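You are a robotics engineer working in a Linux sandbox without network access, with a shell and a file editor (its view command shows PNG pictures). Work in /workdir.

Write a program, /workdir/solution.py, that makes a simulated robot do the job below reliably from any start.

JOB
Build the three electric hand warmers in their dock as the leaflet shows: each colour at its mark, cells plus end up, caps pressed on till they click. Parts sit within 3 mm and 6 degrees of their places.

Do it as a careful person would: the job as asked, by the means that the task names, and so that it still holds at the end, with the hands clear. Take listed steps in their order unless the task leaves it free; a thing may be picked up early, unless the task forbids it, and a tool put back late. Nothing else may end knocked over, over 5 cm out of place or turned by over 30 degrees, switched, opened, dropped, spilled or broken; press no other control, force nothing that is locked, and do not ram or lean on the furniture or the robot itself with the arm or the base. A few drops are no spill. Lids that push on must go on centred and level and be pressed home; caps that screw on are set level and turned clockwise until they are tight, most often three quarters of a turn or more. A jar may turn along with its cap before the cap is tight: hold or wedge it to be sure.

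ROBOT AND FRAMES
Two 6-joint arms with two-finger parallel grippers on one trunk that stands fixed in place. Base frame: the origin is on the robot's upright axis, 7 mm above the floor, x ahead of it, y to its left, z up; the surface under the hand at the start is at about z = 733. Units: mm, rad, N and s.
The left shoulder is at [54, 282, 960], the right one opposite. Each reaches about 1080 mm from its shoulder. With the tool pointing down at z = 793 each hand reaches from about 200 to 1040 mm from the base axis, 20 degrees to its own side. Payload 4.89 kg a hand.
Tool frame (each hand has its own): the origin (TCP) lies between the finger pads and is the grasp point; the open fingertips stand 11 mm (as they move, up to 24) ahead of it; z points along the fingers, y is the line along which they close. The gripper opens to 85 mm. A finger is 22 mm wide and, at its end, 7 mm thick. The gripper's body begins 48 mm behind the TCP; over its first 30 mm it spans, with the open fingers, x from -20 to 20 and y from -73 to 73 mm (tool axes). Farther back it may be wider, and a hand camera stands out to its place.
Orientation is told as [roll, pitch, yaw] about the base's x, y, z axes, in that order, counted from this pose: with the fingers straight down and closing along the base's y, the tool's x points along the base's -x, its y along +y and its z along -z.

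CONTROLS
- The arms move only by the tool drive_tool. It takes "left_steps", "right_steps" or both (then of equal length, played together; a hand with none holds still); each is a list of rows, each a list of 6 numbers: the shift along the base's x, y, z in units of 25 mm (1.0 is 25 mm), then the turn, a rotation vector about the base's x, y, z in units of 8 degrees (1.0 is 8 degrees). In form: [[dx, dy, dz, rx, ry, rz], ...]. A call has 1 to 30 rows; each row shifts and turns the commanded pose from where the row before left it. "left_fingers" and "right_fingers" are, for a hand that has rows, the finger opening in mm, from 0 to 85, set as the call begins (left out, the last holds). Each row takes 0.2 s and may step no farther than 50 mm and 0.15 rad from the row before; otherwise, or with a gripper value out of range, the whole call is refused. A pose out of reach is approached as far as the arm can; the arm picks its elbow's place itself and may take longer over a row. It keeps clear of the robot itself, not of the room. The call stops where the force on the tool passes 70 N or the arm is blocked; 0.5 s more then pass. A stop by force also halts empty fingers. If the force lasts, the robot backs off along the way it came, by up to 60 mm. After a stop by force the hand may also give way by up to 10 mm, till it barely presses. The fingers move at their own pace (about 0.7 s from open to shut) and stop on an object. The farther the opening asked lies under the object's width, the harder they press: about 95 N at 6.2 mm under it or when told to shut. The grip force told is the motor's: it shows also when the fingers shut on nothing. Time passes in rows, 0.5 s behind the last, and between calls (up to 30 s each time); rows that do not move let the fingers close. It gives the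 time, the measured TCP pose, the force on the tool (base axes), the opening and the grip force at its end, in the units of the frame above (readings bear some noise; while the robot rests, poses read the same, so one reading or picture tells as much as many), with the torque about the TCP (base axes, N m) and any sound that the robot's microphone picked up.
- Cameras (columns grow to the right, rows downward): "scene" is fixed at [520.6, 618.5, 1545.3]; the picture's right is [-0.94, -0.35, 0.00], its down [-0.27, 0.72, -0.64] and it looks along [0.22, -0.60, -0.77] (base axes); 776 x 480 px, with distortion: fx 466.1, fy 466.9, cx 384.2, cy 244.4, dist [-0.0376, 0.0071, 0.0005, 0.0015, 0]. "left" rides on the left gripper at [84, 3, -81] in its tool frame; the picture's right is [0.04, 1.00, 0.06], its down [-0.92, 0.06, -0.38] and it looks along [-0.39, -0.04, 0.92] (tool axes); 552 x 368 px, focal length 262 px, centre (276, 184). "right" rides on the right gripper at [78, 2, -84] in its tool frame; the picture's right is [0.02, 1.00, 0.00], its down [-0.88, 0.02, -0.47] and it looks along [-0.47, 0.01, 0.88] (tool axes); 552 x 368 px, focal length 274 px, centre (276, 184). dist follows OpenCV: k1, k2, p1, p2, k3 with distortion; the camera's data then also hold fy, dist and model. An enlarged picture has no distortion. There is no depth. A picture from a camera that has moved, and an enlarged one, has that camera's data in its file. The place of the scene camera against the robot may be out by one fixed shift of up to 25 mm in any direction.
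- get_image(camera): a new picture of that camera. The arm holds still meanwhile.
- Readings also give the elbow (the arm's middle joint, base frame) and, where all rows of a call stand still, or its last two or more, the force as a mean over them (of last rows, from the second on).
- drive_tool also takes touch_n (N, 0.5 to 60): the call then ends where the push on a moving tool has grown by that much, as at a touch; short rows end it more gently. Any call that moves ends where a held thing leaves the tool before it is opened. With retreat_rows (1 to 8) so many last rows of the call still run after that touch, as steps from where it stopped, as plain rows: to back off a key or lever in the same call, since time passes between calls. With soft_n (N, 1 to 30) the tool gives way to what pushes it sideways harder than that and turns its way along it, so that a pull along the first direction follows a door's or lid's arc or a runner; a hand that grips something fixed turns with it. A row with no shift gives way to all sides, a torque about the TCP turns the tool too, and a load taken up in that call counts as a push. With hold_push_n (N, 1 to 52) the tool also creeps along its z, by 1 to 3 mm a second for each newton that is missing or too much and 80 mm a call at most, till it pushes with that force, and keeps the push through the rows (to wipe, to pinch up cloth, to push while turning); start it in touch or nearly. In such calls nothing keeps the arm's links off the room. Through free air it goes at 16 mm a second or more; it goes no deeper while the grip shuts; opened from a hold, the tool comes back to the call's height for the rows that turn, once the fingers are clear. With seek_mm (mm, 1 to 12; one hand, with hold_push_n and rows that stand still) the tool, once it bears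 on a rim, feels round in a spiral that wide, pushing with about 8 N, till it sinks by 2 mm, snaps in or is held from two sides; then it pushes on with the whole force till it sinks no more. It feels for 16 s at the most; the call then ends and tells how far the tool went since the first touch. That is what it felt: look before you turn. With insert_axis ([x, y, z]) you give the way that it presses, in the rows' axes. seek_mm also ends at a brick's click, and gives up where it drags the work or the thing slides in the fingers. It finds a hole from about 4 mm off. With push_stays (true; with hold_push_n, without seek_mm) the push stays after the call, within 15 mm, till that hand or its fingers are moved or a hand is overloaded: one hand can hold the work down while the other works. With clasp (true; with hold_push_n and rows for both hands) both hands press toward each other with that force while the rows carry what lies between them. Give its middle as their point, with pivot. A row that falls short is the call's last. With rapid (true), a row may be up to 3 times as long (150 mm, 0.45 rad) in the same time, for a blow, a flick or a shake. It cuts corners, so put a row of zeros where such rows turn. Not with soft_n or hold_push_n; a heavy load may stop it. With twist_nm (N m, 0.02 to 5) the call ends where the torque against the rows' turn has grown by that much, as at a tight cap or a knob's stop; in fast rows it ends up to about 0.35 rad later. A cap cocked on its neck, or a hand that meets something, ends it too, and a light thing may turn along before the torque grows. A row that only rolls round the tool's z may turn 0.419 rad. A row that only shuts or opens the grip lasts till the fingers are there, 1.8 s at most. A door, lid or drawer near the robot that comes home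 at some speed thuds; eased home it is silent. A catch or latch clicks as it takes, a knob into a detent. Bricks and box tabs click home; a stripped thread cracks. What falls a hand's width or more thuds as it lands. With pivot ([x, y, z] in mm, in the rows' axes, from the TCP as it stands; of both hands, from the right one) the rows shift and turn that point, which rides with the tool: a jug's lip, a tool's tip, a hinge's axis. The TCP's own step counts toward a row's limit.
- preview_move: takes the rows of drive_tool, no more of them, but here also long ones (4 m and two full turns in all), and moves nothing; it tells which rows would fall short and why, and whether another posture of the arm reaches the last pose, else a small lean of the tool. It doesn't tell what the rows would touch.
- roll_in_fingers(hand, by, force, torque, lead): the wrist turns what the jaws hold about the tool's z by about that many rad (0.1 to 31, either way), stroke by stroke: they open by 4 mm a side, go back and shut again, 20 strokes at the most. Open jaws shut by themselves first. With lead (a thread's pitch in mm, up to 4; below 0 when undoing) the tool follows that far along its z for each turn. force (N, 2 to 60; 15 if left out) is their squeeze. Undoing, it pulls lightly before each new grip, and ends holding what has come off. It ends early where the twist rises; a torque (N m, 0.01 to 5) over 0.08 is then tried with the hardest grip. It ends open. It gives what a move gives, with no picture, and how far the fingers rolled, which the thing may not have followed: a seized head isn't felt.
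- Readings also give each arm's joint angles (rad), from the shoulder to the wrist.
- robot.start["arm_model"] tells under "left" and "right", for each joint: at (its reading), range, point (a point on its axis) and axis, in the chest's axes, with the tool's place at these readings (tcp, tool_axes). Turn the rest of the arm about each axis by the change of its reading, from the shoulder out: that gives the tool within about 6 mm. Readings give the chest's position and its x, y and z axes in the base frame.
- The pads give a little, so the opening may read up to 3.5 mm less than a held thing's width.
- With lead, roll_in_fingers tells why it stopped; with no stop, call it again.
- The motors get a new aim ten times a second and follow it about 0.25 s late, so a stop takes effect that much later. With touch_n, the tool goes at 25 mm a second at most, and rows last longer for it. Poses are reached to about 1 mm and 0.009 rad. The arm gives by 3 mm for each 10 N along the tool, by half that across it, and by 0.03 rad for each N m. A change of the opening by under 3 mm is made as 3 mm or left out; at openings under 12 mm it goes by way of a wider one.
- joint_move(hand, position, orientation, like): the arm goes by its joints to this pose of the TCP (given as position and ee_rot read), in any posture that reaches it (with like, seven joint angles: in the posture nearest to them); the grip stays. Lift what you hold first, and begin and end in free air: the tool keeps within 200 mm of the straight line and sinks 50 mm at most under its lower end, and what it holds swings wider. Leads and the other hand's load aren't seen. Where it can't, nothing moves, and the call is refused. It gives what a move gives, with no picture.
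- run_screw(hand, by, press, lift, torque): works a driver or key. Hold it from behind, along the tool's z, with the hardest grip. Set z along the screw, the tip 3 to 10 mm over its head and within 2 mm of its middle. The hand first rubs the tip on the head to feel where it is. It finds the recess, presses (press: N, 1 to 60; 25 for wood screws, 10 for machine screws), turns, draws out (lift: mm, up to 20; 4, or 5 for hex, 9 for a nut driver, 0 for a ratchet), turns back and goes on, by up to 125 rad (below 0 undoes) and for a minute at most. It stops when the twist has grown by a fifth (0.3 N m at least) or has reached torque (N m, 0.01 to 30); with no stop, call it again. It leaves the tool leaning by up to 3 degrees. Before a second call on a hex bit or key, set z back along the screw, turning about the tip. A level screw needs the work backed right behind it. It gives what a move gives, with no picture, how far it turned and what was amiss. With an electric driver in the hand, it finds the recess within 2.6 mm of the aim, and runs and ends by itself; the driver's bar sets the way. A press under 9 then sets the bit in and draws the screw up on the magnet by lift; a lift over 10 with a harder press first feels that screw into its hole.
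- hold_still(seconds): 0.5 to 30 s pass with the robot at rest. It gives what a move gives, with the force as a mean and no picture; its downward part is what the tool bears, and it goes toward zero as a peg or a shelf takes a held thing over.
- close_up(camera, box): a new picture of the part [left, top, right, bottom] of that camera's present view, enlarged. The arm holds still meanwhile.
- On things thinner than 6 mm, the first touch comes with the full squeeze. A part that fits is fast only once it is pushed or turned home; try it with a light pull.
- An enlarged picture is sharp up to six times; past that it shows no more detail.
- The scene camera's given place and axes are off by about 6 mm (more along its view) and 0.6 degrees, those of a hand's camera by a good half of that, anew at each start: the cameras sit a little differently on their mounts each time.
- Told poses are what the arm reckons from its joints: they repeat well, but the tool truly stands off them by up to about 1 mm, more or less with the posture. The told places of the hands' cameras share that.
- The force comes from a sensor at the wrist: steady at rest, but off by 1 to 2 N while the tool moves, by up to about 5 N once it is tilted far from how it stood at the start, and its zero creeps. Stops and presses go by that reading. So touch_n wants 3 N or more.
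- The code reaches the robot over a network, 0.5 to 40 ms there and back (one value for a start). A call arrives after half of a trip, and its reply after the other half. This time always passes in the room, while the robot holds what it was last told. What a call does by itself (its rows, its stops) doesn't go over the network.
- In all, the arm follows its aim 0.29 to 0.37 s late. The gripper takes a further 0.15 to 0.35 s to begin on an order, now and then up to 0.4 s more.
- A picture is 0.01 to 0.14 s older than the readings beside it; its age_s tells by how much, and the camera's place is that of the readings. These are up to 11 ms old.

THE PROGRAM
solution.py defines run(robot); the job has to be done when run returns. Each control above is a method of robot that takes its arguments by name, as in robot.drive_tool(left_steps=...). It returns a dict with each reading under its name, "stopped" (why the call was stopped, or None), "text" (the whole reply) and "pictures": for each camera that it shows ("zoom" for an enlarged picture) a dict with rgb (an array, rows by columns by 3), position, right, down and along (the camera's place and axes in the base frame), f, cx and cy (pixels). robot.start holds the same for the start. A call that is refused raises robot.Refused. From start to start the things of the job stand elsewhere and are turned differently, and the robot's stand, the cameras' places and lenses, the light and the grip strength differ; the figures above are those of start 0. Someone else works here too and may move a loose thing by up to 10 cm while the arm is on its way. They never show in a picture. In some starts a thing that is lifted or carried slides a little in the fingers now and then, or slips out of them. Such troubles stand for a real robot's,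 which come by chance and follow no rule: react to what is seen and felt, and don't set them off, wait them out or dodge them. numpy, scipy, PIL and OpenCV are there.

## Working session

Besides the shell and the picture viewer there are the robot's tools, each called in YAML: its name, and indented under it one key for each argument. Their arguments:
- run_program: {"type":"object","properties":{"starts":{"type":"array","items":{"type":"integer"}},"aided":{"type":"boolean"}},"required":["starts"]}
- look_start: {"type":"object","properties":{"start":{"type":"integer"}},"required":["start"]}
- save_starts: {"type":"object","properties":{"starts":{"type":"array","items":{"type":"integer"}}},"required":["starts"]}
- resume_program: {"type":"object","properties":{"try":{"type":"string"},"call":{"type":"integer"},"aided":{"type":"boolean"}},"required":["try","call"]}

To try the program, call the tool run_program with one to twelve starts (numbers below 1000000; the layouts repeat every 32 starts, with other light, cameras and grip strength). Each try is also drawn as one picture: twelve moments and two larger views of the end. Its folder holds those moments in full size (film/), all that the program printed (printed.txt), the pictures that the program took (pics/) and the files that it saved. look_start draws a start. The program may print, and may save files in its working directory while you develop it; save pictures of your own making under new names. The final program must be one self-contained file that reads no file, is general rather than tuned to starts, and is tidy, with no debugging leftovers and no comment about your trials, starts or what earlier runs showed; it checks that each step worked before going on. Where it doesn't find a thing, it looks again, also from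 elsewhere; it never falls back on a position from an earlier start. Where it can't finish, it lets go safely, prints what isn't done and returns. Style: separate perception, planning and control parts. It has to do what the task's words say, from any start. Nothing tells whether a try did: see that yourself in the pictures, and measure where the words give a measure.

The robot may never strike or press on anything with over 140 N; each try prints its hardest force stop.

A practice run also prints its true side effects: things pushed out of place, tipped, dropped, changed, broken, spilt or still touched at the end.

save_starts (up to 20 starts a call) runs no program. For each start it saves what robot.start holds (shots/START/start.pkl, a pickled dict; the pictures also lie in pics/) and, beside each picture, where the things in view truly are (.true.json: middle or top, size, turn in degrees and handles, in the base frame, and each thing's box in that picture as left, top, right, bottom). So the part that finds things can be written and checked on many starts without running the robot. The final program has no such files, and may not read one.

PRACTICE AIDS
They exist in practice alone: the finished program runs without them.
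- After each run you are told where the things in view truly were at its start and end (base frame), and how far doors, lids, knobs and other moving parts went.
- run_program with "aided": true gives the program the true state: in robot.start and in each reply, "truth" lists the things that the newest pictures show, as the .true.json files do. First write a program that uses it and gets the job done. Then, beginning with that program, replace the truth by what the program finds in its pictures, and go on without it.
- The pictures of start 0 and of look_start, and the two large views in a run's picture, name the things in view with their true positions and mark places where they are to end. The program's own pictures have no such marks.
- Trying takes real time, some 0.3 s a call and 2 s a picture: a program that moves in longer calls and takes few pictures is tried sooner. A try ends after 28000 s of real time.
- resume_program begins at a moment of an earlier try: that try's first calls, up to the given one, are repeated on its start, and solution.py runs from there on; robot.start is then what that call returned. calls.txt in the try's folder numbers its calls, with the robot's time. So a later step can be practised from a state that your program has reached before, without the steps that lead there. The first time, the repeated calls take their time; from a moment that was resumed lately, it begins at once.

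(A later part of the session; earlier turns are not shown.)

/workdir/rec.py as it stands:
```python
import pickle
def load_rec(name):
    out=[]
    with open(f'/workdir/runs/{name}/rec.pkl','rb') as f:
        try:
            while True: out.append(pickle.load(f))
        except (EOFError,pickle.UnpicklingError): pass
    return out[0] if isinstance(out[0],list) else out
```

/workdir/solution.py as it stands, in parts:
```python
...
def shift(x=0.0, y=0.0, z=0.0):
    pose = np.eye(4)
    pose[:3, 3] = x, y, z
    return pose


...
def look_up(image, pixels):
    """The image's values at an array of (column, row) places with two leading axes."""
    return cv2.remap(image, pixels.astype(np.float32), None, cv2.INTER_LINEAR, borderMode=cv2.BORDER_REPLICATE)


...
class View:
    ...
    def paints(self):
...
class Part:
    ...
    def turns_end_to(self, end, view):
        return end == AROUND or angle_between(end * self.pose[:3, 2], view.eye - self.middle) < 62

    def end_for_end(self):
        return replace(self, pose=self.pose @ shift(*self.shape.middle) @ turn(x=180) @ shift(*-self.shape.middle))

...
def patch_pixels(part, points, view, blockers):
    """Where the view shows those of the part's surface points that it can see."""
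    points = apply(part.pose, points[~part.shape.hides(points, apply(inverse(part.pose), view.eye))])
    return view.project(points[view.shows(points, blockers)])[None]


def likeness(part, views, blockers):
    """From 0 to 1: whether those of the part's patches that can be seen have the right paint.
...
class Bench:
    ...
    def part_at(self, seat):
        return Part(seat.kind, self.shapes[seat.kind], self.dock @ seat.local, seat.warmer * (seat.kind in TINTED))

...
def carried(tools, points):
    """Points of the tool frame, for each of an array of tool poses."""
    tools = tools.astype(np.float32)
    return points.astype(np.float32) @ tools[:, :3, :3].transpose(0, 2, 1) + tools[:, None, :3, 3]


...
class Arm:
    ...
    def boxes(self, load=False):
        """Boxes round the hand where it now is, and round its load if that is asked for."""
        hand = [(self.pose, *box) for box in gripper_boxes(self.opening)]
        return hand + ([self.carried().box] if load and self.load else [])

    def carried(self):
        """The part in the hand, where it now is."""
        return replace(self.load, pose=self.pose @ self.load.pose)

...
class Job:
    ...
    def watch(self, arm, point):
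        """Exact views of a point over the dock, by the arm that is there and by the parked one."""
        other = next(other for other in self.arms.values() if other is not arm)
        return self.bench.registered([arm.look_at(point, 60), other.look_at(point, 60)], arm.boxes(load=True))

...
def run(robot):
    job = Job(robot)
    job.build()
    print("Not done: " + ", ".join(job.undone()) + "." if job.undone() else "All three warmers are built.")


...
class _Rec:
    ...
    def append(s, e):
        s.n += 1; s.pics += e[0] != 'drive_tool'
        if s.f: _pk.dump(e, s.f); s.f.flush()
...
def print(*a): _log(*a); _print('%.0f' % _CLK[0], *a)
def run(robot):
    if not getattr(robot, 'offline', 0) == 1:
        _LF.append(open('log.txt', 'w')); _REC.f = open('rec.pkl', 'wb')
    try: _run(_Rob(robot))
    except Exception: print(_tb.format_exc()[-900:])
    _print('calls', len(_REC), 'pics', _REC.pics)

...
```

```bash
cd /workdir && cat src/9_job.py; cat dev.py; cat stress.py
```

```text
# ======================================================================================
# The job
# ======================================================================================

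class Job:
    MOST_SETBACKS = 7  # for one part
    MOST_MOVES = 6  # for one part
    MOST_PRESS = 62.0
    MOST_PROUD = 1.8  # a part that stands higher is pressed
    TOLERANCE = 2.8
    TRIES = ((0, 0), (0, 0), (0, 1.3), (0, -1.3), (1.3, 0), (-1.3, 0))  # sideways offsets

    def __init__(self, robot):
        self.robot = robot
        self.arms = {side: Arm(robot, side) for side in SIDES}
        self.bench = self.planner = None

    # ---- getting about ----

    def travel(self, arm, goal, fingers=None):
        """Brings the arm to a pose in free air, with the other arm out of the way."""
        for other in self.arms.values():
            if other is not arm:
                self.park(other)
        self.cross(arm, goal, fingers)

    def park(self, arm):
        if arm.distance_to(parking_pose(arm.side)) > 10:
            self.cross(arm, parking_pose(arm.side), FULL_OPENING)

    def cross(self, arm, goal, fingers=None):
        poses = [goal]
        if self.bench:
            poses = Terrain(self.bench).path(arm.side, arm.aim, goal, max(arm.opening, fingers or 0), arm.load)
        arm.go(poses, 25.0 if arm.load else 48.0, fingers)

    # ---- looking ----

    def locate_trays(self):
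        picture = self.robot.get_image(camera="scene")["pictures"]["scene"]
        views = [View(picture, Camera(picture, np.eye(4)))]
        for x, y in ((560, 280), (680, 120), (680, 440)):
            for side, arm in self.arms.items():
                self.travel(arm, shift(x, y * SIDES[side], 1120) @ turn(y=-10) @ FINGERS_DOWN)
                views.append(arm.look())
            trays = find_trays(views, WORK_LEVEL + TRAY_RIM)
            if len(trays) >= 2:
                return trays
        raise Setback("the trays are not to be seen")

    def survey(self):
        """Looks the whole workplace over, starting with both arms parked, and brings the bench up to date."""
        far_views = [arm.look() for arm in self.arms.values()]
        trays = self.bench.trays if self.bench else self.locate_trays()
        overview = []
        for side, arm in reversed(self.arms.items()):
            for pose in survey_poses(side, trays):
                self.travel(arm, pose, FULL_OPENING)
                overview.append(arm.look())
        if self.bench:
            self.bench.review(overview)
        else:
            self.locate_fixtures(overview)
        self.bench.loose, views = [], overview
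        for find in (self.bench.resting_candidates, self.bench.askew_candidates):
            candidates = find(overview)
            views = views + self.inspect(self.bench.shortlist(candidates, 0.36, spare=1))
            self.bench.take_stock(self.bench.loose + candidates, views)
        self.bench.map_obstacles(overview + far_views)

    def locate_fixtures(self, overview):
        found = find_dock(overview)
        if found is None:
            raise Setback("the dock is not to be seen")
        bench = Bench(overview, *calibrate(overview, *found))
        if len(bench.trays) < 2:
            raise Setback("the trays are not to be seen")
        self.bench, self.planner = bench, Planner(bench, {side: arm.camera for side, arm in self.arms.items()})

    def inspect(self, parts):
        """Enlarged views of all the parts, each from several sides, and of both ends of those that lie."""
        places, views = np.array(sorted((part.middle for part in parts), key=lambda place: -place[1])), []
        while len(places):
            group = np.linalg.norm(places - places[0], axis=1) < 300
            side, poses = inspection_poses((places[group].min(0) + places[group].max(0)) / 2)
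            for pose in poses:
                self.travel(self.arms[side], pose, FULL_OPENING)
                left = places[group]
                while len(left):
                    near = np.linalg.norm(left - left[0], axis=1) < 75
                    views.append(self.arms[side].look_at((left[near].min(0) + left[near].max(0)) / 2, 75))
                    left = left[~near]
            places = places[~group]
        return views + [self.look_from(end * part.pose[:3, 2] + UP, part.middle)
                        for part in parts if part.tipped == 1 for end in (TOP, BOTTOM)]

    def face(self, direction, point):
        """Brings an arm to where it sees the point from about that direction; tells which arm."""
        side, tool = self.planner.viewing(point, direction)
        self.travel(self.arms[side], tool, FULL_OPENING)
        return self.arms[side]

    def look_from(self, direction, point):
        return self.face(direction, point).look_at(point, 50)

    def watch(self, arm, point):
        """Exact views of a point over the dock, by the arm that is there and by the parked one."""
        other = next(other for other in self.arms.values() if other is not arm)
        return self.bench.registered([arm.look_at(point, 60), other.look_at(point, 60)], arm.boxes(load=True))

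    # ---- taking and placing ----

    def take(self, arm, move):
        """Looks at the part from close above, and takes hold of it."""
        part, tool = move.part, move.part.pose @ move.grasp
        tips = apply(tool, pad_shape(move.width).corners)[:, 2].min()
        rise = part.corners[:, 2].max() - tips
        way = unit(UP - tool[:3, 1] * tool[2, 1])
        self.travel(arm, shift(*way * (rise + 25)) @ tool, move.width + FINGER_GAP)
        view = arm.look_at(part.middle, 48)
        seen = refit(part, [view], [1.5, 1.5, 0.7, 0.3, 0.3, 3], self.bench.blockers(but=part))
        if seen.merit < 0.5 or np.linalg.norm(seen.middle - part.middle) > 5:
            raise Setback(f"the {part} is no longer where it was", tool)
        tool = seen.pose @ move.grasp
        arm.go([shift(*way * (rise + 6)) @ tool], pace=12.0)
        arm.feel_to(tool, 6)
        if arm.distance_to(tool) > 3.2:
            raise Setback(f"the fingers met something on their way to the {part}", tool)
        pinch = [0, 0, fingertip(move.width)]
        x, _, z = apply(inverse(arm.pose) @ tool, pinch) - pinch
        arm.set_fingers(move.width - arm.SQUEEZE)
        if not arm.holding or abs(arm.opening - move.width) > 3.5:
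            arm.set_fingers(max(arm.opening, move.width) + FINGER_GAP)
            raise Setback(f"the fingers did not get the {part}", tool)
        self.bench.loose.remove(part)
        arm.load = replace(part, pose=shift(x, 0, z) @ inverse(move.grasp))

    def check_hold(self, arm, views):
        """Measures how the part sits between the fingers, where it may have slid down or swung."""
        held = arm.carried()
        pinch = shift(*apply(arm.pose, [0, 0, fingertip(arm.opening) - 6])) @ turn(z=heading(arm.pose[:3, 1]) - 90)
        blockers = arm.boxes() + self.bench.blockers() + self.bench.obstacle_boxes()
        slid, swung = (refit(held, views, freedom, blockers, frame=pinch, reaches=(16, 8, 4, 2, 1))
                       for freedom in ([0.7, 0.7, 6, 0.3, 0.6, 0.3], [4, 0.7, 6, 0.3, 10, 0.3]))
        seen = swung if swung.merit > slid.merit + 0.08 else slid
        if seen.merit < 0.45:
            raise Setback(f"the {held} does not sit in the fingers as it should")
        arm.load.pose = inverse(arm.pose) @ seen.pose

    def let_go(self, arm):
        top = arm.carried().corners[:, 2].max()
        arm.load = None
        arm.set_fingers(arm.opening + FINGER_GAP)
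        arm.rise(top + 25 - apply(arm.pose, pad_shape(arm.opening).corners)[:, 2].min())

    def set_down(self, arm, spot):
        """Puts the part on the table, and sees that it stays there."""
        self.travel(arm, shift(z=25) @ spot @ inverse(arm.load.pose))
        self.check_hold(arm, [arm.look_at(arm.carried().middle, 50)])
        tool = spot @ inverse(arm.load.pose)
        arm.go([shift(z=8) @ tool], pace=10.0)
        arm.feel_to(shift(z=-1) @ tool, 4)
        part = replace(arm.load, pose=spot)
        self.let_go(arm)
        self.find_again(arm, [part])

    def draw_out(self, arm, part, pull, tool):
        """Slides a part into the open under the shut fingertips."""
        self.travel(arm, shift(z=25) @ tool, 0.0)
        arm.go([shift(z=7) @ tool], pace=10.0)
        if not arm.follow([shift(z=-10) @ tool], pace=1.5, touch_n=4):
            arm.follow([shift(*pull) @ arm.aim], pace=3.0, hold_push_n=4, insert_axis=[0, 0, -1])
            arm.aim = arm.pose
        arm.rise(35, pace=8.0)
        self.bench.loose.remove(part)
        self.find_again(arm, [replace(part, pose=shift(*share * pull) @ part.pose) for share in np.linspace(1, 0, 7)])

    def find_again(self, arm, guesses):
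        """Sees where a part lies that the arm has just left."""
        place = guesses[0].middle
        views = [arm.look_at(place, 48)]
        views.append(self.look_from(np.cross(UP, unit(views[0].eye - place)) + UP, place))
        part = max((judged(refit(guess, views), views) for guess in guesses), key=lambda fit: fit.merit)
        if part.merit < 0.5:
            raise Setback(f"the {part} is not where it was put")
        self.bench.loose.append(part)

    def insert(self, arm, seat, spin):
        """Lines the part up with its seat by sight and lowers it in by feel."""
        bench, entry = self.bench, ENTRY[seat.kind] * self.bench.scale
        home = bench.aim_for(seat, "core")
        planned = home @ spin @ inverse(arm.load.pose)
        self.travel(arm, shift(z=entry + 18) @ planned)
        for x, y in self.TRIES:
            views = self.watch(arm, apply(home, [0, 0, entry + 10]))
            self.check_hold(arm, views)
            if seat.kind == "cap":
                self.check_bridge(*bench.fellows(seat, "bridge"), arm, views)
            grasp = spin @ inverse(arm.load.pose)
            if angle_between((home @ grasp)[:3, 2], planned[:3, 2]) > 15:
                break
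            meeting = bench.aim_for(seat, MATES[seat.kind]) @ shift(x, y, entry)
            above, *way = self.planner.way_in(arm.side, seat.kind, meeting, grasp, arm.opening)
            arm.go([above], pace=10.0)
            snaps = arm.snaps
            if arm.follow(way, pace=2.5, touch_n=7):
                self.lower(arm, home, grasp)
            height = arm.carried().pose[2, 3] - home[2, 3]
            if height < entry - min(entry / 2, 14):
                self.let_go(arm)
                seat.filled, seat.clicked = True, arm.snaps > snaps
                return
            arm.rise(entry + 18 - height, pace=10.0)
        raise Setback(f"the {arm.load} does not go into its place", planned)

    def lower(self, arm, home, grasp):
        """Lowers an entered part as far as the hand has room; where it catches, it is eased to each side in turn."""
        room = -Terrain(self.bench).intrusion(apply(home @ grasp, hand_points(round(arm.opening + FINGER_GAP))), 0)
        mouth = home[2, 3] + ENTRY[arm.load.kind] * self.bench.scale
        for x, y in self.TRIES:
            tool = home @ shift(x, y, max(-1.0, 1.0 - room)) @ grasp
            arrived = arm.follow([shift(z=arm.aim[2, 3] - tool[2, 3]) @ tool, tool], pace=2.5, touch_n=7)
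            if arrived or not home[2, 3] + 3.4 < arm.carried().pose[2, 3] < mouth - 8:
                return
            arm.rise(3)

    def check_bridge(self, seat, arm, views):
        """Sees that a bridge, which lies loose on its cells, is still in place before it is covered."""
        seat.done = False
        if self.check_seat(seat, arm, views) > self.TOLERANCE:
            raise Setback(f"the {seat} has lifted")
        seat.done = True

    def check_seat(self, seat, arm, views=None):
        """Sees that the part is in its seat, with the arm over it; tells how proud it stands."""
        bench, part = self.bench, self.bench.part_at(seat)
        views = views or self.watch(arm, part.top - 15 * UP)
        blockers = arm.boxes(load=True) + bench.seat_blockers(seat)
        seen = max((refit(replace(part, pose=shift(z=z) @ part.pose), views, [0.7, 0.7, 2, 1, 1, 1], blockers)
                    for z in np.arange(0, ENTRY[seat.kind], 7)), key=lambda fit: fit.merit)
        if seen.merit < 0.55 or not bench.entered(seen, seat):
            seat.filled = False
            raise Setback(f"the {seat} is not in its place")
        seat.offset = seen.top - part.top
        return seat.offset[2]

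    def press(self, seat, force):
        """Presses on the part's top until it snaps or the force is reached; tells which arm did."""
        part = self.bench.part_at(seat)
        opening = {"shell": part.shape.size[1] - 4, "cap": 12.0}.get(seat.kind, 0.0)
        yaws = heading(part.pose[:3, 0]) + np.arange(0, 360, 180 if seat.kind == "shell" else 15)
        plan = self.planner.pressing(part.top, opening, yaws)
        if plan is None:
            raise Setback(f"the {seat} cannot be reached from above")
        arm, tool = self.arms[plan[0]], plan[1]
        self.travel(arm, shift(z=seat.offset[2] + 20) @ tool, opening)
        arm.go([shift(z=seat.offset[2] + 8) @ tool], pace=10.0)
        snaps, unloaded = arm.snaps, arm.force[2]
        arm.feel_to(shift(z=-3) @ tool, 5)
        for _ in range(30):
            push = arm.force[2] - unloaded
            if arm.snaps > snaps or push > force - 3 or arm.pose[2, 3] < tool[2, 3] - 4:
                break
            arm.rise(-np.clip((force - push) / 3, 1, 3.5), pace=2.0)
        arm.rise(push / 2 + 25, pace=12.0)
        seat.clicked |= arm.snaps > snaps
        return arm

    def finish(self, seat, arm):
        """Sees that the part is home, pressing it where it is not; a cap is pressed until it clicks."""
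        proud = self.check_seat(seat, arm)
        for _ in range(2):
            if proud > self.MOST_PROUD or (seat.kind == "cap" and not seat.clicked):
                proud = self.check_seat(seat, self.press(seat, self.MOST_PRESS))
        if proud > self.TOLERANCE:
            raise Setback(f"the {seat} does not go home")
        if seat.kind == "cap" and not seat.clicked:
            print(f"The {seat} is pressed fully down, but no click was heard.")
        seat.done = True

    def advance(self):
        """Does the next thing toward the step whose turn it is."""
        kind = self.bench.step()
        for seat in self.bench.seats:
            if seat.filled and not seat.done:
                return self.finish(seat, self.face(UP, self.bench.part_at(seat).top))
        plan = self.planner.next_plan(kind)
        if plan is None:
            raise Setback(f"no {kind} is to be found where it can be taken")
        arm = self.arms[plan.side]
        if isinstance(plan, Drag):
            return self.draw_out(arm, plan.part, plan.pull, plan.tool)
        self.take(arm, plan)
        if plan.seat is None:
            return self.set_down(arm, plan.spot @ plan.spin)
        self.insert(arm, plan.seat, plan.spin)
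        return self.finish(plan.seat, arm)

    # ---- the whole ----

    def withdraw(self):
        """Lifts the hands clear, puts down what is still held and parks the arms."""
        for arm in self.arms.values():
            if arm.pose[2, 3] < WORK_LEVEL + 200:
                arm.rise(70)
            if arm.load:
                tool = self.planner.laying_aside(arm.side, arm.carried(), arm.pose, arm.opening)
                self.travel(arm, shift(z=40) @ tool)
                arm.feel_to(shift(z=-10) @ tool, 4)
                self.let_go(arm)
                arm.rise(50)
            self.park(arm)

    def undone(self):
        return [str(seat) for seat in self.bench.seats if not seat.done] if self.bench else ["everything"]

    def progress(self):
        return len(self.bench.seated()) if self.bench else 0

    def build(self):
        """Works through the steps; after each setback it looks the workplace over anew."""
        setbacks = collections.Counter()
        while setbacks[self.progress()] <= self.MOST_SETBACKS + 1:
            try:
                self.withdraw()
                if not self.undone() or setbacks[self.progress()] >= self.MOST_SETBACKS:
                    return
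                self.survey()
                moves = collections.Counter()
                while self.undone():
                    moves[self.progress()] += 1
                    if moves[self.progress()] > self.MOST_MOVES:
                        raise Setback(f"no {self.bench.step()} gets any nearer to its place")
                    self.advance()
            except (Setback, self.robot.Refused, ValueError, cv2.error) as setback:
                print(f"Setback: {setback}.")
                setbacks[self.progress()] += 1
                if self.bench and getattr(setback, "tool", None) is not None:
                    self.bench.awkward.append(setback.tool)
                if self.bench and isinstance(setback, Bump):
                    self.bench.bumps.append(setback.outline)


def run(robot):
    job = Job(robot)
    job.build()
    print("Not done: " + ", ".join(job.undone()) + "." if job.undone() else "All three warmers are built.")


# ---- development harness ----
import pickle as _pk, time as _tm, traceback as _tb
np.set_printoptions(precision=1, suppress=True, linewidth=200)
class _Rec:
    def __init__(s): s.n = 0; s.pics = 0; s.f = None
    def __len__(s): return s.n
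    def append(s, e):
        s.n += 1; s.pics += e[0] != 'drive_tool'
        if s.f: _pk.dump(e, s.f); s.f.flush()
_LOG = []; _REC = _Rec(); _CLK = [0]; _LF = []
def _log(*a):
    _LOG.append('%6.1f ' % _CLK[0] + ' '.join(str(x) for x in a))
    for f in _LF: f.write(_LOG[-1] + '\n'); f.flush()
def _rest(p):
    z = p.pose[2]; return 'U' if z[2] > .7 else 'D' if z[2] < -.7 else 'B' if abs(z[1]) > .7 else 'N'
def _ps(p): return '%s%s m%.2f %s y%d t%d' % (p, _rest(p), p.merit, p.middle, heading(p.pose[:3, 0]), angle_between(p.pose[:3, 2], UP))
class _Rob:
    def __init__(s, r): s.r = r; s.start = r.start; s.Refused = r.Refused; _REC.append(('start', {}, r.start))
    def __getattr__(s, n):
        def call(**k):
            r = getattr(s.r, n)(**k); _REC.append((n, k, r)); _CLK[0] = r.get('clock', _CLK[0])
            if n == 'drive_tool':
                side = 'left' if 'left_steps' in k else 'right'
                ex = [l[:130] for l in r['text'].split('\n') if not l.startswith(('left_', 'right_', 'chest', 'clock', 'left joints', 'right joints', 'hardest', 'mean'))]
                if ex or r['stopped'] or np.linalg.norm(r[side + '_contact_force']) > (6 if r[side + '_opening'] > 14 else 45):
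                    _log('   #%d' % (len(_REC) - 1), side[0], np.array(r[side + '_position']), 'F', np.array(r[side + '_contact_force']), 'op', r[side + '_opening'], r[side + '_finger_force'], ex)
            return r
        return call
def _wrap(owner, name, after):
    f = getattr(owner, name) if owner else globals()[name]
    def g(*a, **k):
        t = _tm.process_time(); r = f(*a, **k); after(r, _tm.process_time() - t, *a); return r
    if owner: setattr(owner, name, g)
    else: globals()[name] = g
_wrap(None, 'calibrate', lambda r, t, *a: _log('dock', r[0][:3, 3], '%.1f s=%.4f' % (heading(r[0][:3, 0]), r[1])))
for _n in ('resting_candidates', 'askew_candidates'): _wrap(Bench, _n, lambda r, t, b, *a, _n=_n: r and _log(_n, len(r), 'cpu %.1f' % t))
_wrap(Bench, 'map_obstacles', lambda r, t, b, *a: _log('stock #%d' % (len(_REC) - 1), len(b.loose), 'of', sum(not s.filled for s in b.seats), ''.join('01'[s.filled] for s in b.seats), '\n   ' + '\n   '.join(map(_ps, b.loose)), '\n   obst', [(o[:, :2].mean(0).astype(int).tolist(), int(o[0, 2] - b.table), len(o)) for o in b.obstacles if len(o) > 4]))
_wrap(Planner, 'next_plan', lambda m, t, *a: _log('DRAG #%d' % (len(_REC) - 1), _ps(m.part), m.pull, m.side, 'tilt %d' % angle_between(m.tool[:3, 2], -UP), 'cpu %.1f' % t) if isinstance(m, Drag) else _log('MOVE #%d' % (len(_REC) - 1), m and (_ps(m.part), m.side, 'cost %.1f w %.1f tilt %d' % (m.cost, m.width, angle_between(m.grasp[:3, 2], -UP)), str(m.seat) if m.seat else m.spot[:3, 3]), 'cpu %.1f' % t))
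_wrap(Bench, 'review', lambda r, t, b, *a: _log('REVIEW', b.dock[:3, 3], '%.1f' % heading(b.dock[:3, 0]), ''.join('01'[s.filled] for s in b.seats), len(b.trays), len(b.sockets), 'cpu %.1f' % t))
_wrap(None, 'refit', lambda r, t, p, v, *a: len(v) <= 2 and a and type(a[0]) is list and r.merit > .3 and _log('   fit #%d' % (len(_REC) - 1), p.kind, len(v), 'm%.2f' % r.merit, 'd', r.middle - p.middle, as_vector(r.pose @ inverse(p.pose))[3:]))
_wrap(None, 'fit_pose', lambda r, t, sh, p, v, fr, *a: list(fr) == [1, 1, 1, .3, .3, .3] and _log('   reg %.2f' % r[1], (r[0] - p)[:3, 3], as_vector(inverse(v[0].pose) @ r[0] @ inverse(p) @ v[0].pose)))
_wrap(Job, 'check_seat', lambda r, t, j, seat, *a: _log('   SEAT', seat.offset))
_run = run
_print = print
def print(*a): _log(*a); _print('%.0f' % _CLK[0], *a)
def run(robot):
    if not getattr(robot, 'offline', 0) == 1:
        _LF.append(open('log.txt', 'w')); _REC.f = open('rec.pkl', 'wb')
    try: _run(_Rob(robot))
    except Exception: print(_tb.format_exc()[-900:])
    _print('calls', len(_REC), 'pics', _REC.pics)

# ---- stress harness: drops parts on purpose ----
_cross = Job.cross; _DROPS = []; _RNG = []
def _dropping(job, arm, goal, fingers=None):
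    if not _RNG: _RNG.append(np.random.default_rng(int(job.robot.start['pictures']['scene']['rgb'].sum()) + SEED))
    rng = _RNG[0]
    if arm.load and job.progress() not in _DROPS and len(_DROPS) < MOST and rng.random() < CHANCE[arm.load.kind]:
        _DROPS.append(job.progress())
        poses = Terrain(job.bench).path(arm.side, arm.aim, goal, arm.opening, arm.load)
        k = rng.integers(1, len(poses) - 2); up = shift(z=rng.uniform(0, 25))
        arm.go([up @ p for p in poses[:k]], 25.0)
        lost = arm.carried(); arm.load = None
        _log('DROP', _ps(lost), 'at', k, 'of', len(poses))
        arm.go([up @ p for p in poses[k:k + 2]], 40.0, fingers=arm.opening + 3.5)
        raise Setback(f"the {lost} was dropped on purpose")
    if arm.load: _DROPS_OK.add(job.progress())
    return _cross(job, arm, goal, fingers)
_DROPS_OK = set()
Job.cross = _dropping
SEED, MOST, CHANCE = 1, 6, dict(core=.4, shell=.4, cell=.25, bridge=.4, cap=.5)
```

```bash
cd /workdir && cat replay.py dbg.py ed.py py; ls runs | tail -40; df -h . | tail -1; cat tmp/t52.py
```

```text
"""replay.py run : runs that run's own solution on its recorded replies, and dumps what each single-view check saw"""
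import sys,pickle,importlib.util,numpy as np
def load(name):
    spec=importlib.util.spec_from_file_location('old',f'/workdir/runs/{name}/solution.py'); m=importlib.util.module_from_spec(spec); sys.modules['old']=m; spec.loader.exec_module(m)
    R=pickle.load(open(f'/workdir/runs/{name}/rec.pkl','rb'))
    class End(BaseException): pass
    class Fake:
        offline=1; start=R[0][2]; k=0; stop=len(R)
        class Refused(Exception): pass
        def __getattr__(s,n):
            def call(**a):
                Fake.k+=1
                if Fake.k>=Fake.stop or R[Fake.k][0]!=n: raise End()
                return R[Fake.k][2]
            return call
    def go(stop=None):
        Fake.stop=stop or len(R)
        try: m.run(Fake())
        except End: print('replay ended at',Fake.k)
    return m,Fake,go
if __name__=='__main__':
    m,Fake,go=load(sys.argv[1]); out=[]
    f=m.Job.check_hold
    def g(job,arm,view):
        out.append(dict(k=Fake.k,kind=arm.load.kind,hold=arm.load.pose.copy(),id=id(arm.load),first=not hasattr(arm.load,'seen'),dock=job.bench.dock.copy(),filled=[s.filled for s in job.bench.seats])); arm.load.seen=1; return f(job,arm,view)
    m.Job.check_hold=g; m._print=lambda *a:None; go(); pickle.dump(out,open(f'/workdir/runs/{sys.argv[1]}/holds.pkl','wb'))
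import subprocess,sys,pickle,time
subprocess.run([sys.executable,'/workdir/build.py'])
sys.path.insert(0,'/workdir')
from sol import *
import sol
from mont import montage
from rec import load_rec
np.set_printoptions(precision=2,suppress=True,linewidth=170)
def tool_of(e):
    T=np.eye(4); T[:3,:3]=e['R']; T[:3,3]=e['pos']; return T
def load(path):
    D=pickle.load(open(path,'rb')); S=D[0] if isinstance(D,tuple) else D
    cams={}
    for e in S:
        if e['side'] not in cams: cams[e['side']]=Camera(e['pic'],tool_of(e))
    V=[View(e['pic'],cams[e['side']],e['op']) for e in S]
    return V,cams,D
def draw(view,items,z=1,blockers=(),crop=None):
    im=cv2.resize(view.rgb[...,::-1],None,fx=z,fy=z,interpolation=cv2.INTER_CUBIC)
    for shape,pose in items:
        e=find_edges(shape,pose,view,4,blockers)
        if not len(e.points): continue
        ok=(e.strength*ramp(np.abs(e.offset),3,1.5)).max(1)
        for p,o in zip(view.project(e.points),ok):
            cv2.circle(im,tuple(np.round(((p+.5)*z-.5)*16).astype(int)),12,(0,255,255) if o>.5 else (0,0,255),-1,cv2.LINE_AA,4)
    if crop is not None:
        c=view.project(crop[0])*z; r=crop[1]*z*view.focal/np.linalg.norm(view.eye-crop[0])
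        im=cv2.getRectSubPix(im,(int(3*r),int(2*r)),(float(c[0]),float(c[1])))
    return im
from truthlib import truth
def cal(st):
    V,cams,D=load(f'runs/008_start{st}/S.pkl'); P,s,M=pickle.load(open('tmp/cal.pkl','rb'))[st]
    for k in cams: cams[k].mount=M[k]
    return V,cams,D,P,s
def kind_of(t): return t['name'].split()[-1]
def colour_of(t): c=t['name'].split()[0]; return c if c in COLOURS else None
import os
class Run:
    def __init__(s,name):
        s.R=R=load_rec(name)
        class F: start=R[0][2]
        s.arms={k:Arm(F,k) for k in SIDES}; s.V={}; s.tool={}; s.surveys=[]; cur=[]
        for k,(n,a,r) in enumerate(R):
            if n=='drive_tool':
                for arm in s.arms.values(): arm.read(r)
                s.tool[k]=s.arms['left' if 'left_steps' in a else 'right'].pose
            elif n in('get_image','close_up') and a['camera']!='scene':
                arm=s.arms[a['camera']]; s.V[k]=View(list(r['pictures'].values())[0],arm.camera,arm.opening)
                if n=='get_image' and arm.pose[2,3]<1100: cur.append(k)
                elif n=='close_up' and cur: s.surveys.append(cur); cur=[]
        if cur: s.surveys.append(cur)
        f=f'/workdir/runs/{name}/cal.pkl'; ov=s.views(s.surveys[0])
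        if not os.path.exists(f):
            d,sc=calibrate(ov,*find_dock(ov)); pickle.dump((d,sc,{k:a.camera.mount for k,a in s.arms.items()}),open(f,'wb'))
        s.dock,s.scale,M=pickle.load(open(f,'rb'))
        for k in M: s.arms[k].camera.mount=M[k]
        s.bench=Bench(ov,s.dock,s.scale)
    def views(s,ks): return [s.V[k] for k in ks if k in s.V]
    def fill(s,kinds):
        for seat in s.bench.seats: seat.filled=seat.kind in kinds
def rest(p):
    z=p.pose[2]; return 'U' if z[2]>.7 else 'D' if z[2]<-.7 else 'B' if abs(z[1])>.7 else 'N'
def ps(p): return '%s%s m%.2f %s y%d t%d'%(p,rest(p),p.merit,p.middle.round(1),heading(p.pose[:3,0 if abs(p.pose[2,2])>.7 else 2]),angle_between(p.pose[:3,2],UP))
def shares(part,views,blockers=()):
    out=[]
    for paint,end,points in part.shape.patches:
        pl=[(v,patch_pixels(part,points,v,blockers)) for v in views if part.turns_end_to(end,v)]
        vals=[x for v,px in pl if px.size for x in look_up(v.paints[paint],px)[0]]
        out.append('%s %.2f'%(paint,np.mean(vals)/255) if len(vals)>=3 else '-')
    return ' '.join(out)+' sup %.2f'%Edges.joined([find_edges(part.shape,part.pose,v,4,blockers) for v in views]).support()
import re
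def stocks(name):
    out=[]; filled=None
    for l in open(f'/workdir/runs/{name}/log.txt'):
        m=re.search(r'stock #(\d+) (\d+) of (\d+) (\S+)',l)
        if m: out.append((int(m[1]),int(m[2]),int(m[3]),m[4]))
    return out
def restock(r,name,i,filled=None,verbose=True):
    end,_,n,bits=stocks(name)[i]; b=r.bench; ks=[s for s in r.surveys if s[-1]<=end][-1][-(24 if name<'019' else 30):]
    bits=filled or (bits if bits[0] in '01' else '1'*(18-n)+'0'*n)
    for s,c in zip(b.seats,bits): s.filled=s.done=c=='1'; s.offset=np.zeros(3)
    ov=r.views(ks); views=ov+r.views(range(ks[-1]+1,end+1)); b.loose=[]; r.ov,r.all=ov,views
    for find in (b.resting_candidates,b.askew_candidates):
        t=time.time(); c=find(ov); sl=b.shortlist(c,.36,1); b.take_stock(b.loose+c,views)
        if verbose and c: print(name,i,find.__name__,len(c),'short',len(sl),'->',len(b.loose),'of',bits.count('0'),'%.1fs'%(time.time()-t),'| odd:',[ps(p) for p in b.loose if p.merit<.7 or angle_between(p.pose[:3,2],UP)>4],'| spare:',[ps(p) for p in sl if not any(p.overlaps(q) for q in b.loose)])
    b.map_obstacles(ov); return b
def sub(f,a,b,n=1):
    f='/workdir/src/'+f if not f.startswith('/') else f
    s=open(f).read(); assert a in s,(f,a); open(f,'w').write(s.replace(a,b) if n==0 else s.replace(a,b,n))
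def cut(f,a,b,new):
    """replace from the start of a up to the start of b (None = end)"""
    f='/workdir/src/'+f if not f.startswith('/') else f
    s=open(f).read(); i=s.index(a); j=s.index(b,i+1) if b else len(s); open(f,'w').write(s[:i]+new+s[j:])
#!/bin/bash
cd /workdir; PYTHONPATH=$PYTHONPATH:/workdir exec python3 "$@"
011_start6
011_start7
011_start9
012_start5
012_start6
012_start7
013_start32
013_start35
013_start36
013_start37
013_start40
013_start42
013_start43
014_start32
015_start32
016_start32
017_start12
017_start13
017_start14
017_start15
017_start16
017_start5
018_start10
018_start17
018_start18
018_start19
018_start37
018_start8
019_start40
019_start44
019_start45
019_start46
019_start47
019_start48
020_start33
020_start39
020_start40
020_start42
020_start46
020_start48
/dev/vda        252G   18G   64G  22% /
import glob,re,collections,numpy as np
D=collections.defaultdict(list); H=collections.defaultdict(list); O=collections.defaultdict(list)
for f in glob.glob('runs/01[789]*/log.txt')+glob.glob('runs/02*/log.txt'):
    L=open(f).read().split('\n')
    for i,l in enumerate(L):
        if ' SEAT ' in l:
            j=i-1; ms=[]
            while ' fit ' in L[j]: m=re.search(r'fit #\d+ (\w+) \d m([\d.]+)',L[j]); ms.append(float(m[2])); j-=1
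            D[m[1]].append(max(ms)); O[m[1]].append([float(x) for x in l.split('[')[1].strip(']').split()])
for k,v in D.items(): o=np.array(O[k]); print(k,len(v),np.sort(v)[:6],np.median(v),'z',np.percentile(o[:,2],[0,5,50,80,95,100]),'xy',np.hypot(o[:,0],o[:,1]).max().round(1))
```

```bash
cd /workdir && cat > tmp/t60.py <<'EOF'
import sys,pickle,importlib.util,numpy as np
from rec import load_rec
name=sys.argv[1]
spec=importlib.util.spec_from_file_location('old',f'/workdir/runs/{name}/solution.py'); m=importlib.util.module_from_spec(spec); sys.modules['old']=m; spec.loader.exec_module(m)
R=load_rec(name)
class End(BaseException): pass
class Fake:
    offline=1; start=R[0][2]; k=0; stop=len(R)
    class Refused(Exception): pass
    def __getattr__(s,n):
        def call(**a):
            Fake.k+=1
            if Fake.k>=Fake.stop or R[Fake.k][0]!=n: raise End()
            return R[Fake.k][2]
        return call
f=m.Job.check_hold
def shares(part,views,blockers=()):
    out=[]
    for paint,end,points in part.shape.patches:
        pl=[(v,m.patch_pixels(part,points,v,blockers)) for v in views if part.turns_end_to(end,v)]
        vals=[x for v,px in pl if px.size for x in m.look_up(v.paints[paint],px)[0]]
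        out.append('%s %.2f'%(paint,np.mean(vals)/255) if len(vals)>=3 else '-')
    return ' '.join(out)
def g(job,arm,views):
    f(job,arm,views)
    h=arm.carried()
    if h.kind in('cell','bridge','cap'):
        b=arm.boxes()
        print('hold',Fake.k,h.kind,h.tipped,'%.2f %.2f'%(m.likeness(h,views,b),m.likeness(h.end_for_end(),views,b)),shares(h,views,b))
m.Job.check_hold=g
f2=m.Job.check_seat
def g2(job,seat,arm,views=None):
    part=job.bench.part_at(seat)
    views=views or job.watch(arm,part.top-15*m.UP)
    r=f2(job,seat,arm,views)
    h=m.replace(part,pose=m.shift(*seat.offset)@part.pose)
    if h.kind in('cell','bridge','cap'):
        b=arm.boxes(load=True)
        print('   seat',Fake.k,h.kind,shares(h,views,b))
    return r
m.Job.check_seat=g2
m._print=lambda *a:None
try: m.run(Fake())
except End: print('replay ended at',Fake.k,'of',len(R))
EOF
(timeout 560 ./py tmp/t60.py 018_start17 > tmp/a.txt 2>&1 &) ; timeout 560 ./py tmp/t60.py 017_start13 > tmp/b.txt 2>&1; sleep 5; cat tmp/a.txt tmp/b.txt
```

```text
(no output)
```

```bash
cd /workdir && cat rec.py; ls -la runs/018_start17 | head -20; cat tmp/a.txt; time (timeout 100 ./py -u tmp/t60.py 018_start17 2>&1 | tail)
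```

```text
import pickle
def load_rec(name):
    out=[]
    with open(f'/workdir/runs/{name}/rec.pkl','rb') as f:
        try:
            while True: out.append(pickle.load(f))
        except (EOFError,pickle.UnpicklingError): pass
    return out[0] if isinstance(out[0],list) else out
total 106056
drwxr-xr-x  4 agent agent      4096 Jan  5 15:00 .
drwxr-xr-x 66 agent agent      4096 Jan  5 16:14 ..
-rw-r--r--  1 agent agent       649 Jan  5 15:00 cal.pkl
-rw-r--r--  1 agent agent      9086 Jan  1  1970 calls.txt
drwxr-xr-x  2 agent agent      4096 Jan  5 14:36 film
-rw-r--r--  1 agent agent   1263724 Jan  1  1970 film.png
-rw-r--r--  1 agent agent     18301 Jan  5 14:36 log.txt
drwxr-xr-x  2 agent agent     12288 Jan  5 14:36 pics
-rw-r--r--  1 agent agent        52 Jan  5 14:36 printed.txt
-rw-r--r--  1 agent agent 107153505 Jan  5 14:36 rec.pkl
-rw-r--r--  1 agent agent    105731 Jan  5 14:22 solution.py
hold 217 cell 0 1.00 0.00 green 0.71 not green 1.00 -
   seat 224 cell green 0.29 not green 1.00 -
hold 232 cell 0 1.00 1.00 green 0.61 - -
   seat 239 cell green 0.31 not green 1.00 -
replay ended at 244 of 419
real	0m39.390s
user	0m52.764s
sys	0m1.165s
```

```bash
cd /workdir && export OMP_NUM_THREADS=1 OPENBLAS_NUM_THREADS=1; for n in 017_start13 018_start18 020_start40 020_start42; do echo == $n; timeout 140 ./py -u tmp/t60.py $n 2>&1 | tail -40; done
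```

```text
== 017_start13
== 018_start18
hold 244 cell 0 1.00 0.00 green 0.66 not green 1.00 -
   seat 251 cell green 0.25 not green 1.00 -
hold 259 cell 0 1.00 0.00 green 0.66 not green 1.00 -
   seat 266 cell green 0.27 not green 1.00 -
hold 274 cell 0 1.00 0.00 green 0.69 not green 1.00 -
   seat 281 cell green 0.26 not green 1.00 -
hold 289 cell 0 1.00 0.00 green 0.66 not green 1.00 -
   seat 296 cell green 0.28 not green 1.00 -
hold 304 cell 0 1.00 0.00 green 0.69 not green 1.00 -
   seat 311 cell green 0.21 not green 1.00 -
hold 320 cell 0 1.00 1.00 green 0.66 - -
   seat 327 cell green 0.39 not green 1.00 -
hold 335 bridge 0 1.00 0.00 dark 0.93 pale 1.00 -
   seat 342 bridge dark 0.79 pale 1.00 -
hold 350 bridge 0 1.00 0.00 dark 0.88 pale 1.00 -
   seat 357 bridge dark 0.80 pale 1.00 -
hold 365 bridge 0 1.00 0.00 dark 0.98 pale 1.00 -
   seat 372 bridge dark 0.92 pale 1.00 -
hold 380 cap 0 1.00 0.00 tint 0.92 pale 1.00 -
   seat 380 bridge dark 0.74 - -
   seat 389 cap tint 0.93 pale 1.00 -
   seat 401 cap tint 0.90 pale 1.00 -
hold 409 cap 0 1.00 0.00 tint 0.90 pale 1.00 -
   seat 409 bridge dark 0.79 - -
   seat 422 cap tint 0.95 pale 1.00 -
   seat 432 cap tint 0.93 pale 1.00 -
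hold 440 cap 0 1.00 0.00 tint 0.93 pale 1.00 -
   seat 440 bridge dark 0.91 - -
   seat 447 cap tint 0.93 pale 1.00 -
   seat 458 cap tint 0.91 pale 1.00 -
== 020_start40
hold 348 cell 0 1.00 1.00 green 0.79 - -
   seat 355 cell green 0.25 not green 1.00 -
hold 479 cell 0 1.00 1.00 green 0.68 - -
   seat 486 cell green 0.39 not green 1.00 -
hold 610 cell 1 0.51 0.02 green 0.33 - green 1.00
hold 625 cell 0 1.00 1.00 green 0.68 - -
   seat 632 cell green 0.29 not green 1.00 -
hold 765 cell 0 1.00 0.00 green 0.38 not green 1.00 -
   seat 772 cell green 0.49 not green 1.00 -
== 020_start42
hold 618 cell 0 1.00 0.00 green 0.51 not green 1.00 -
   seat 625 cell green 0.22 not green 1.00 -
hold 762 cell 0 1.00 0.00 green 0.61 not green 1.00 -
   seat 769 cell green 0.21 not green 1.00 -
```

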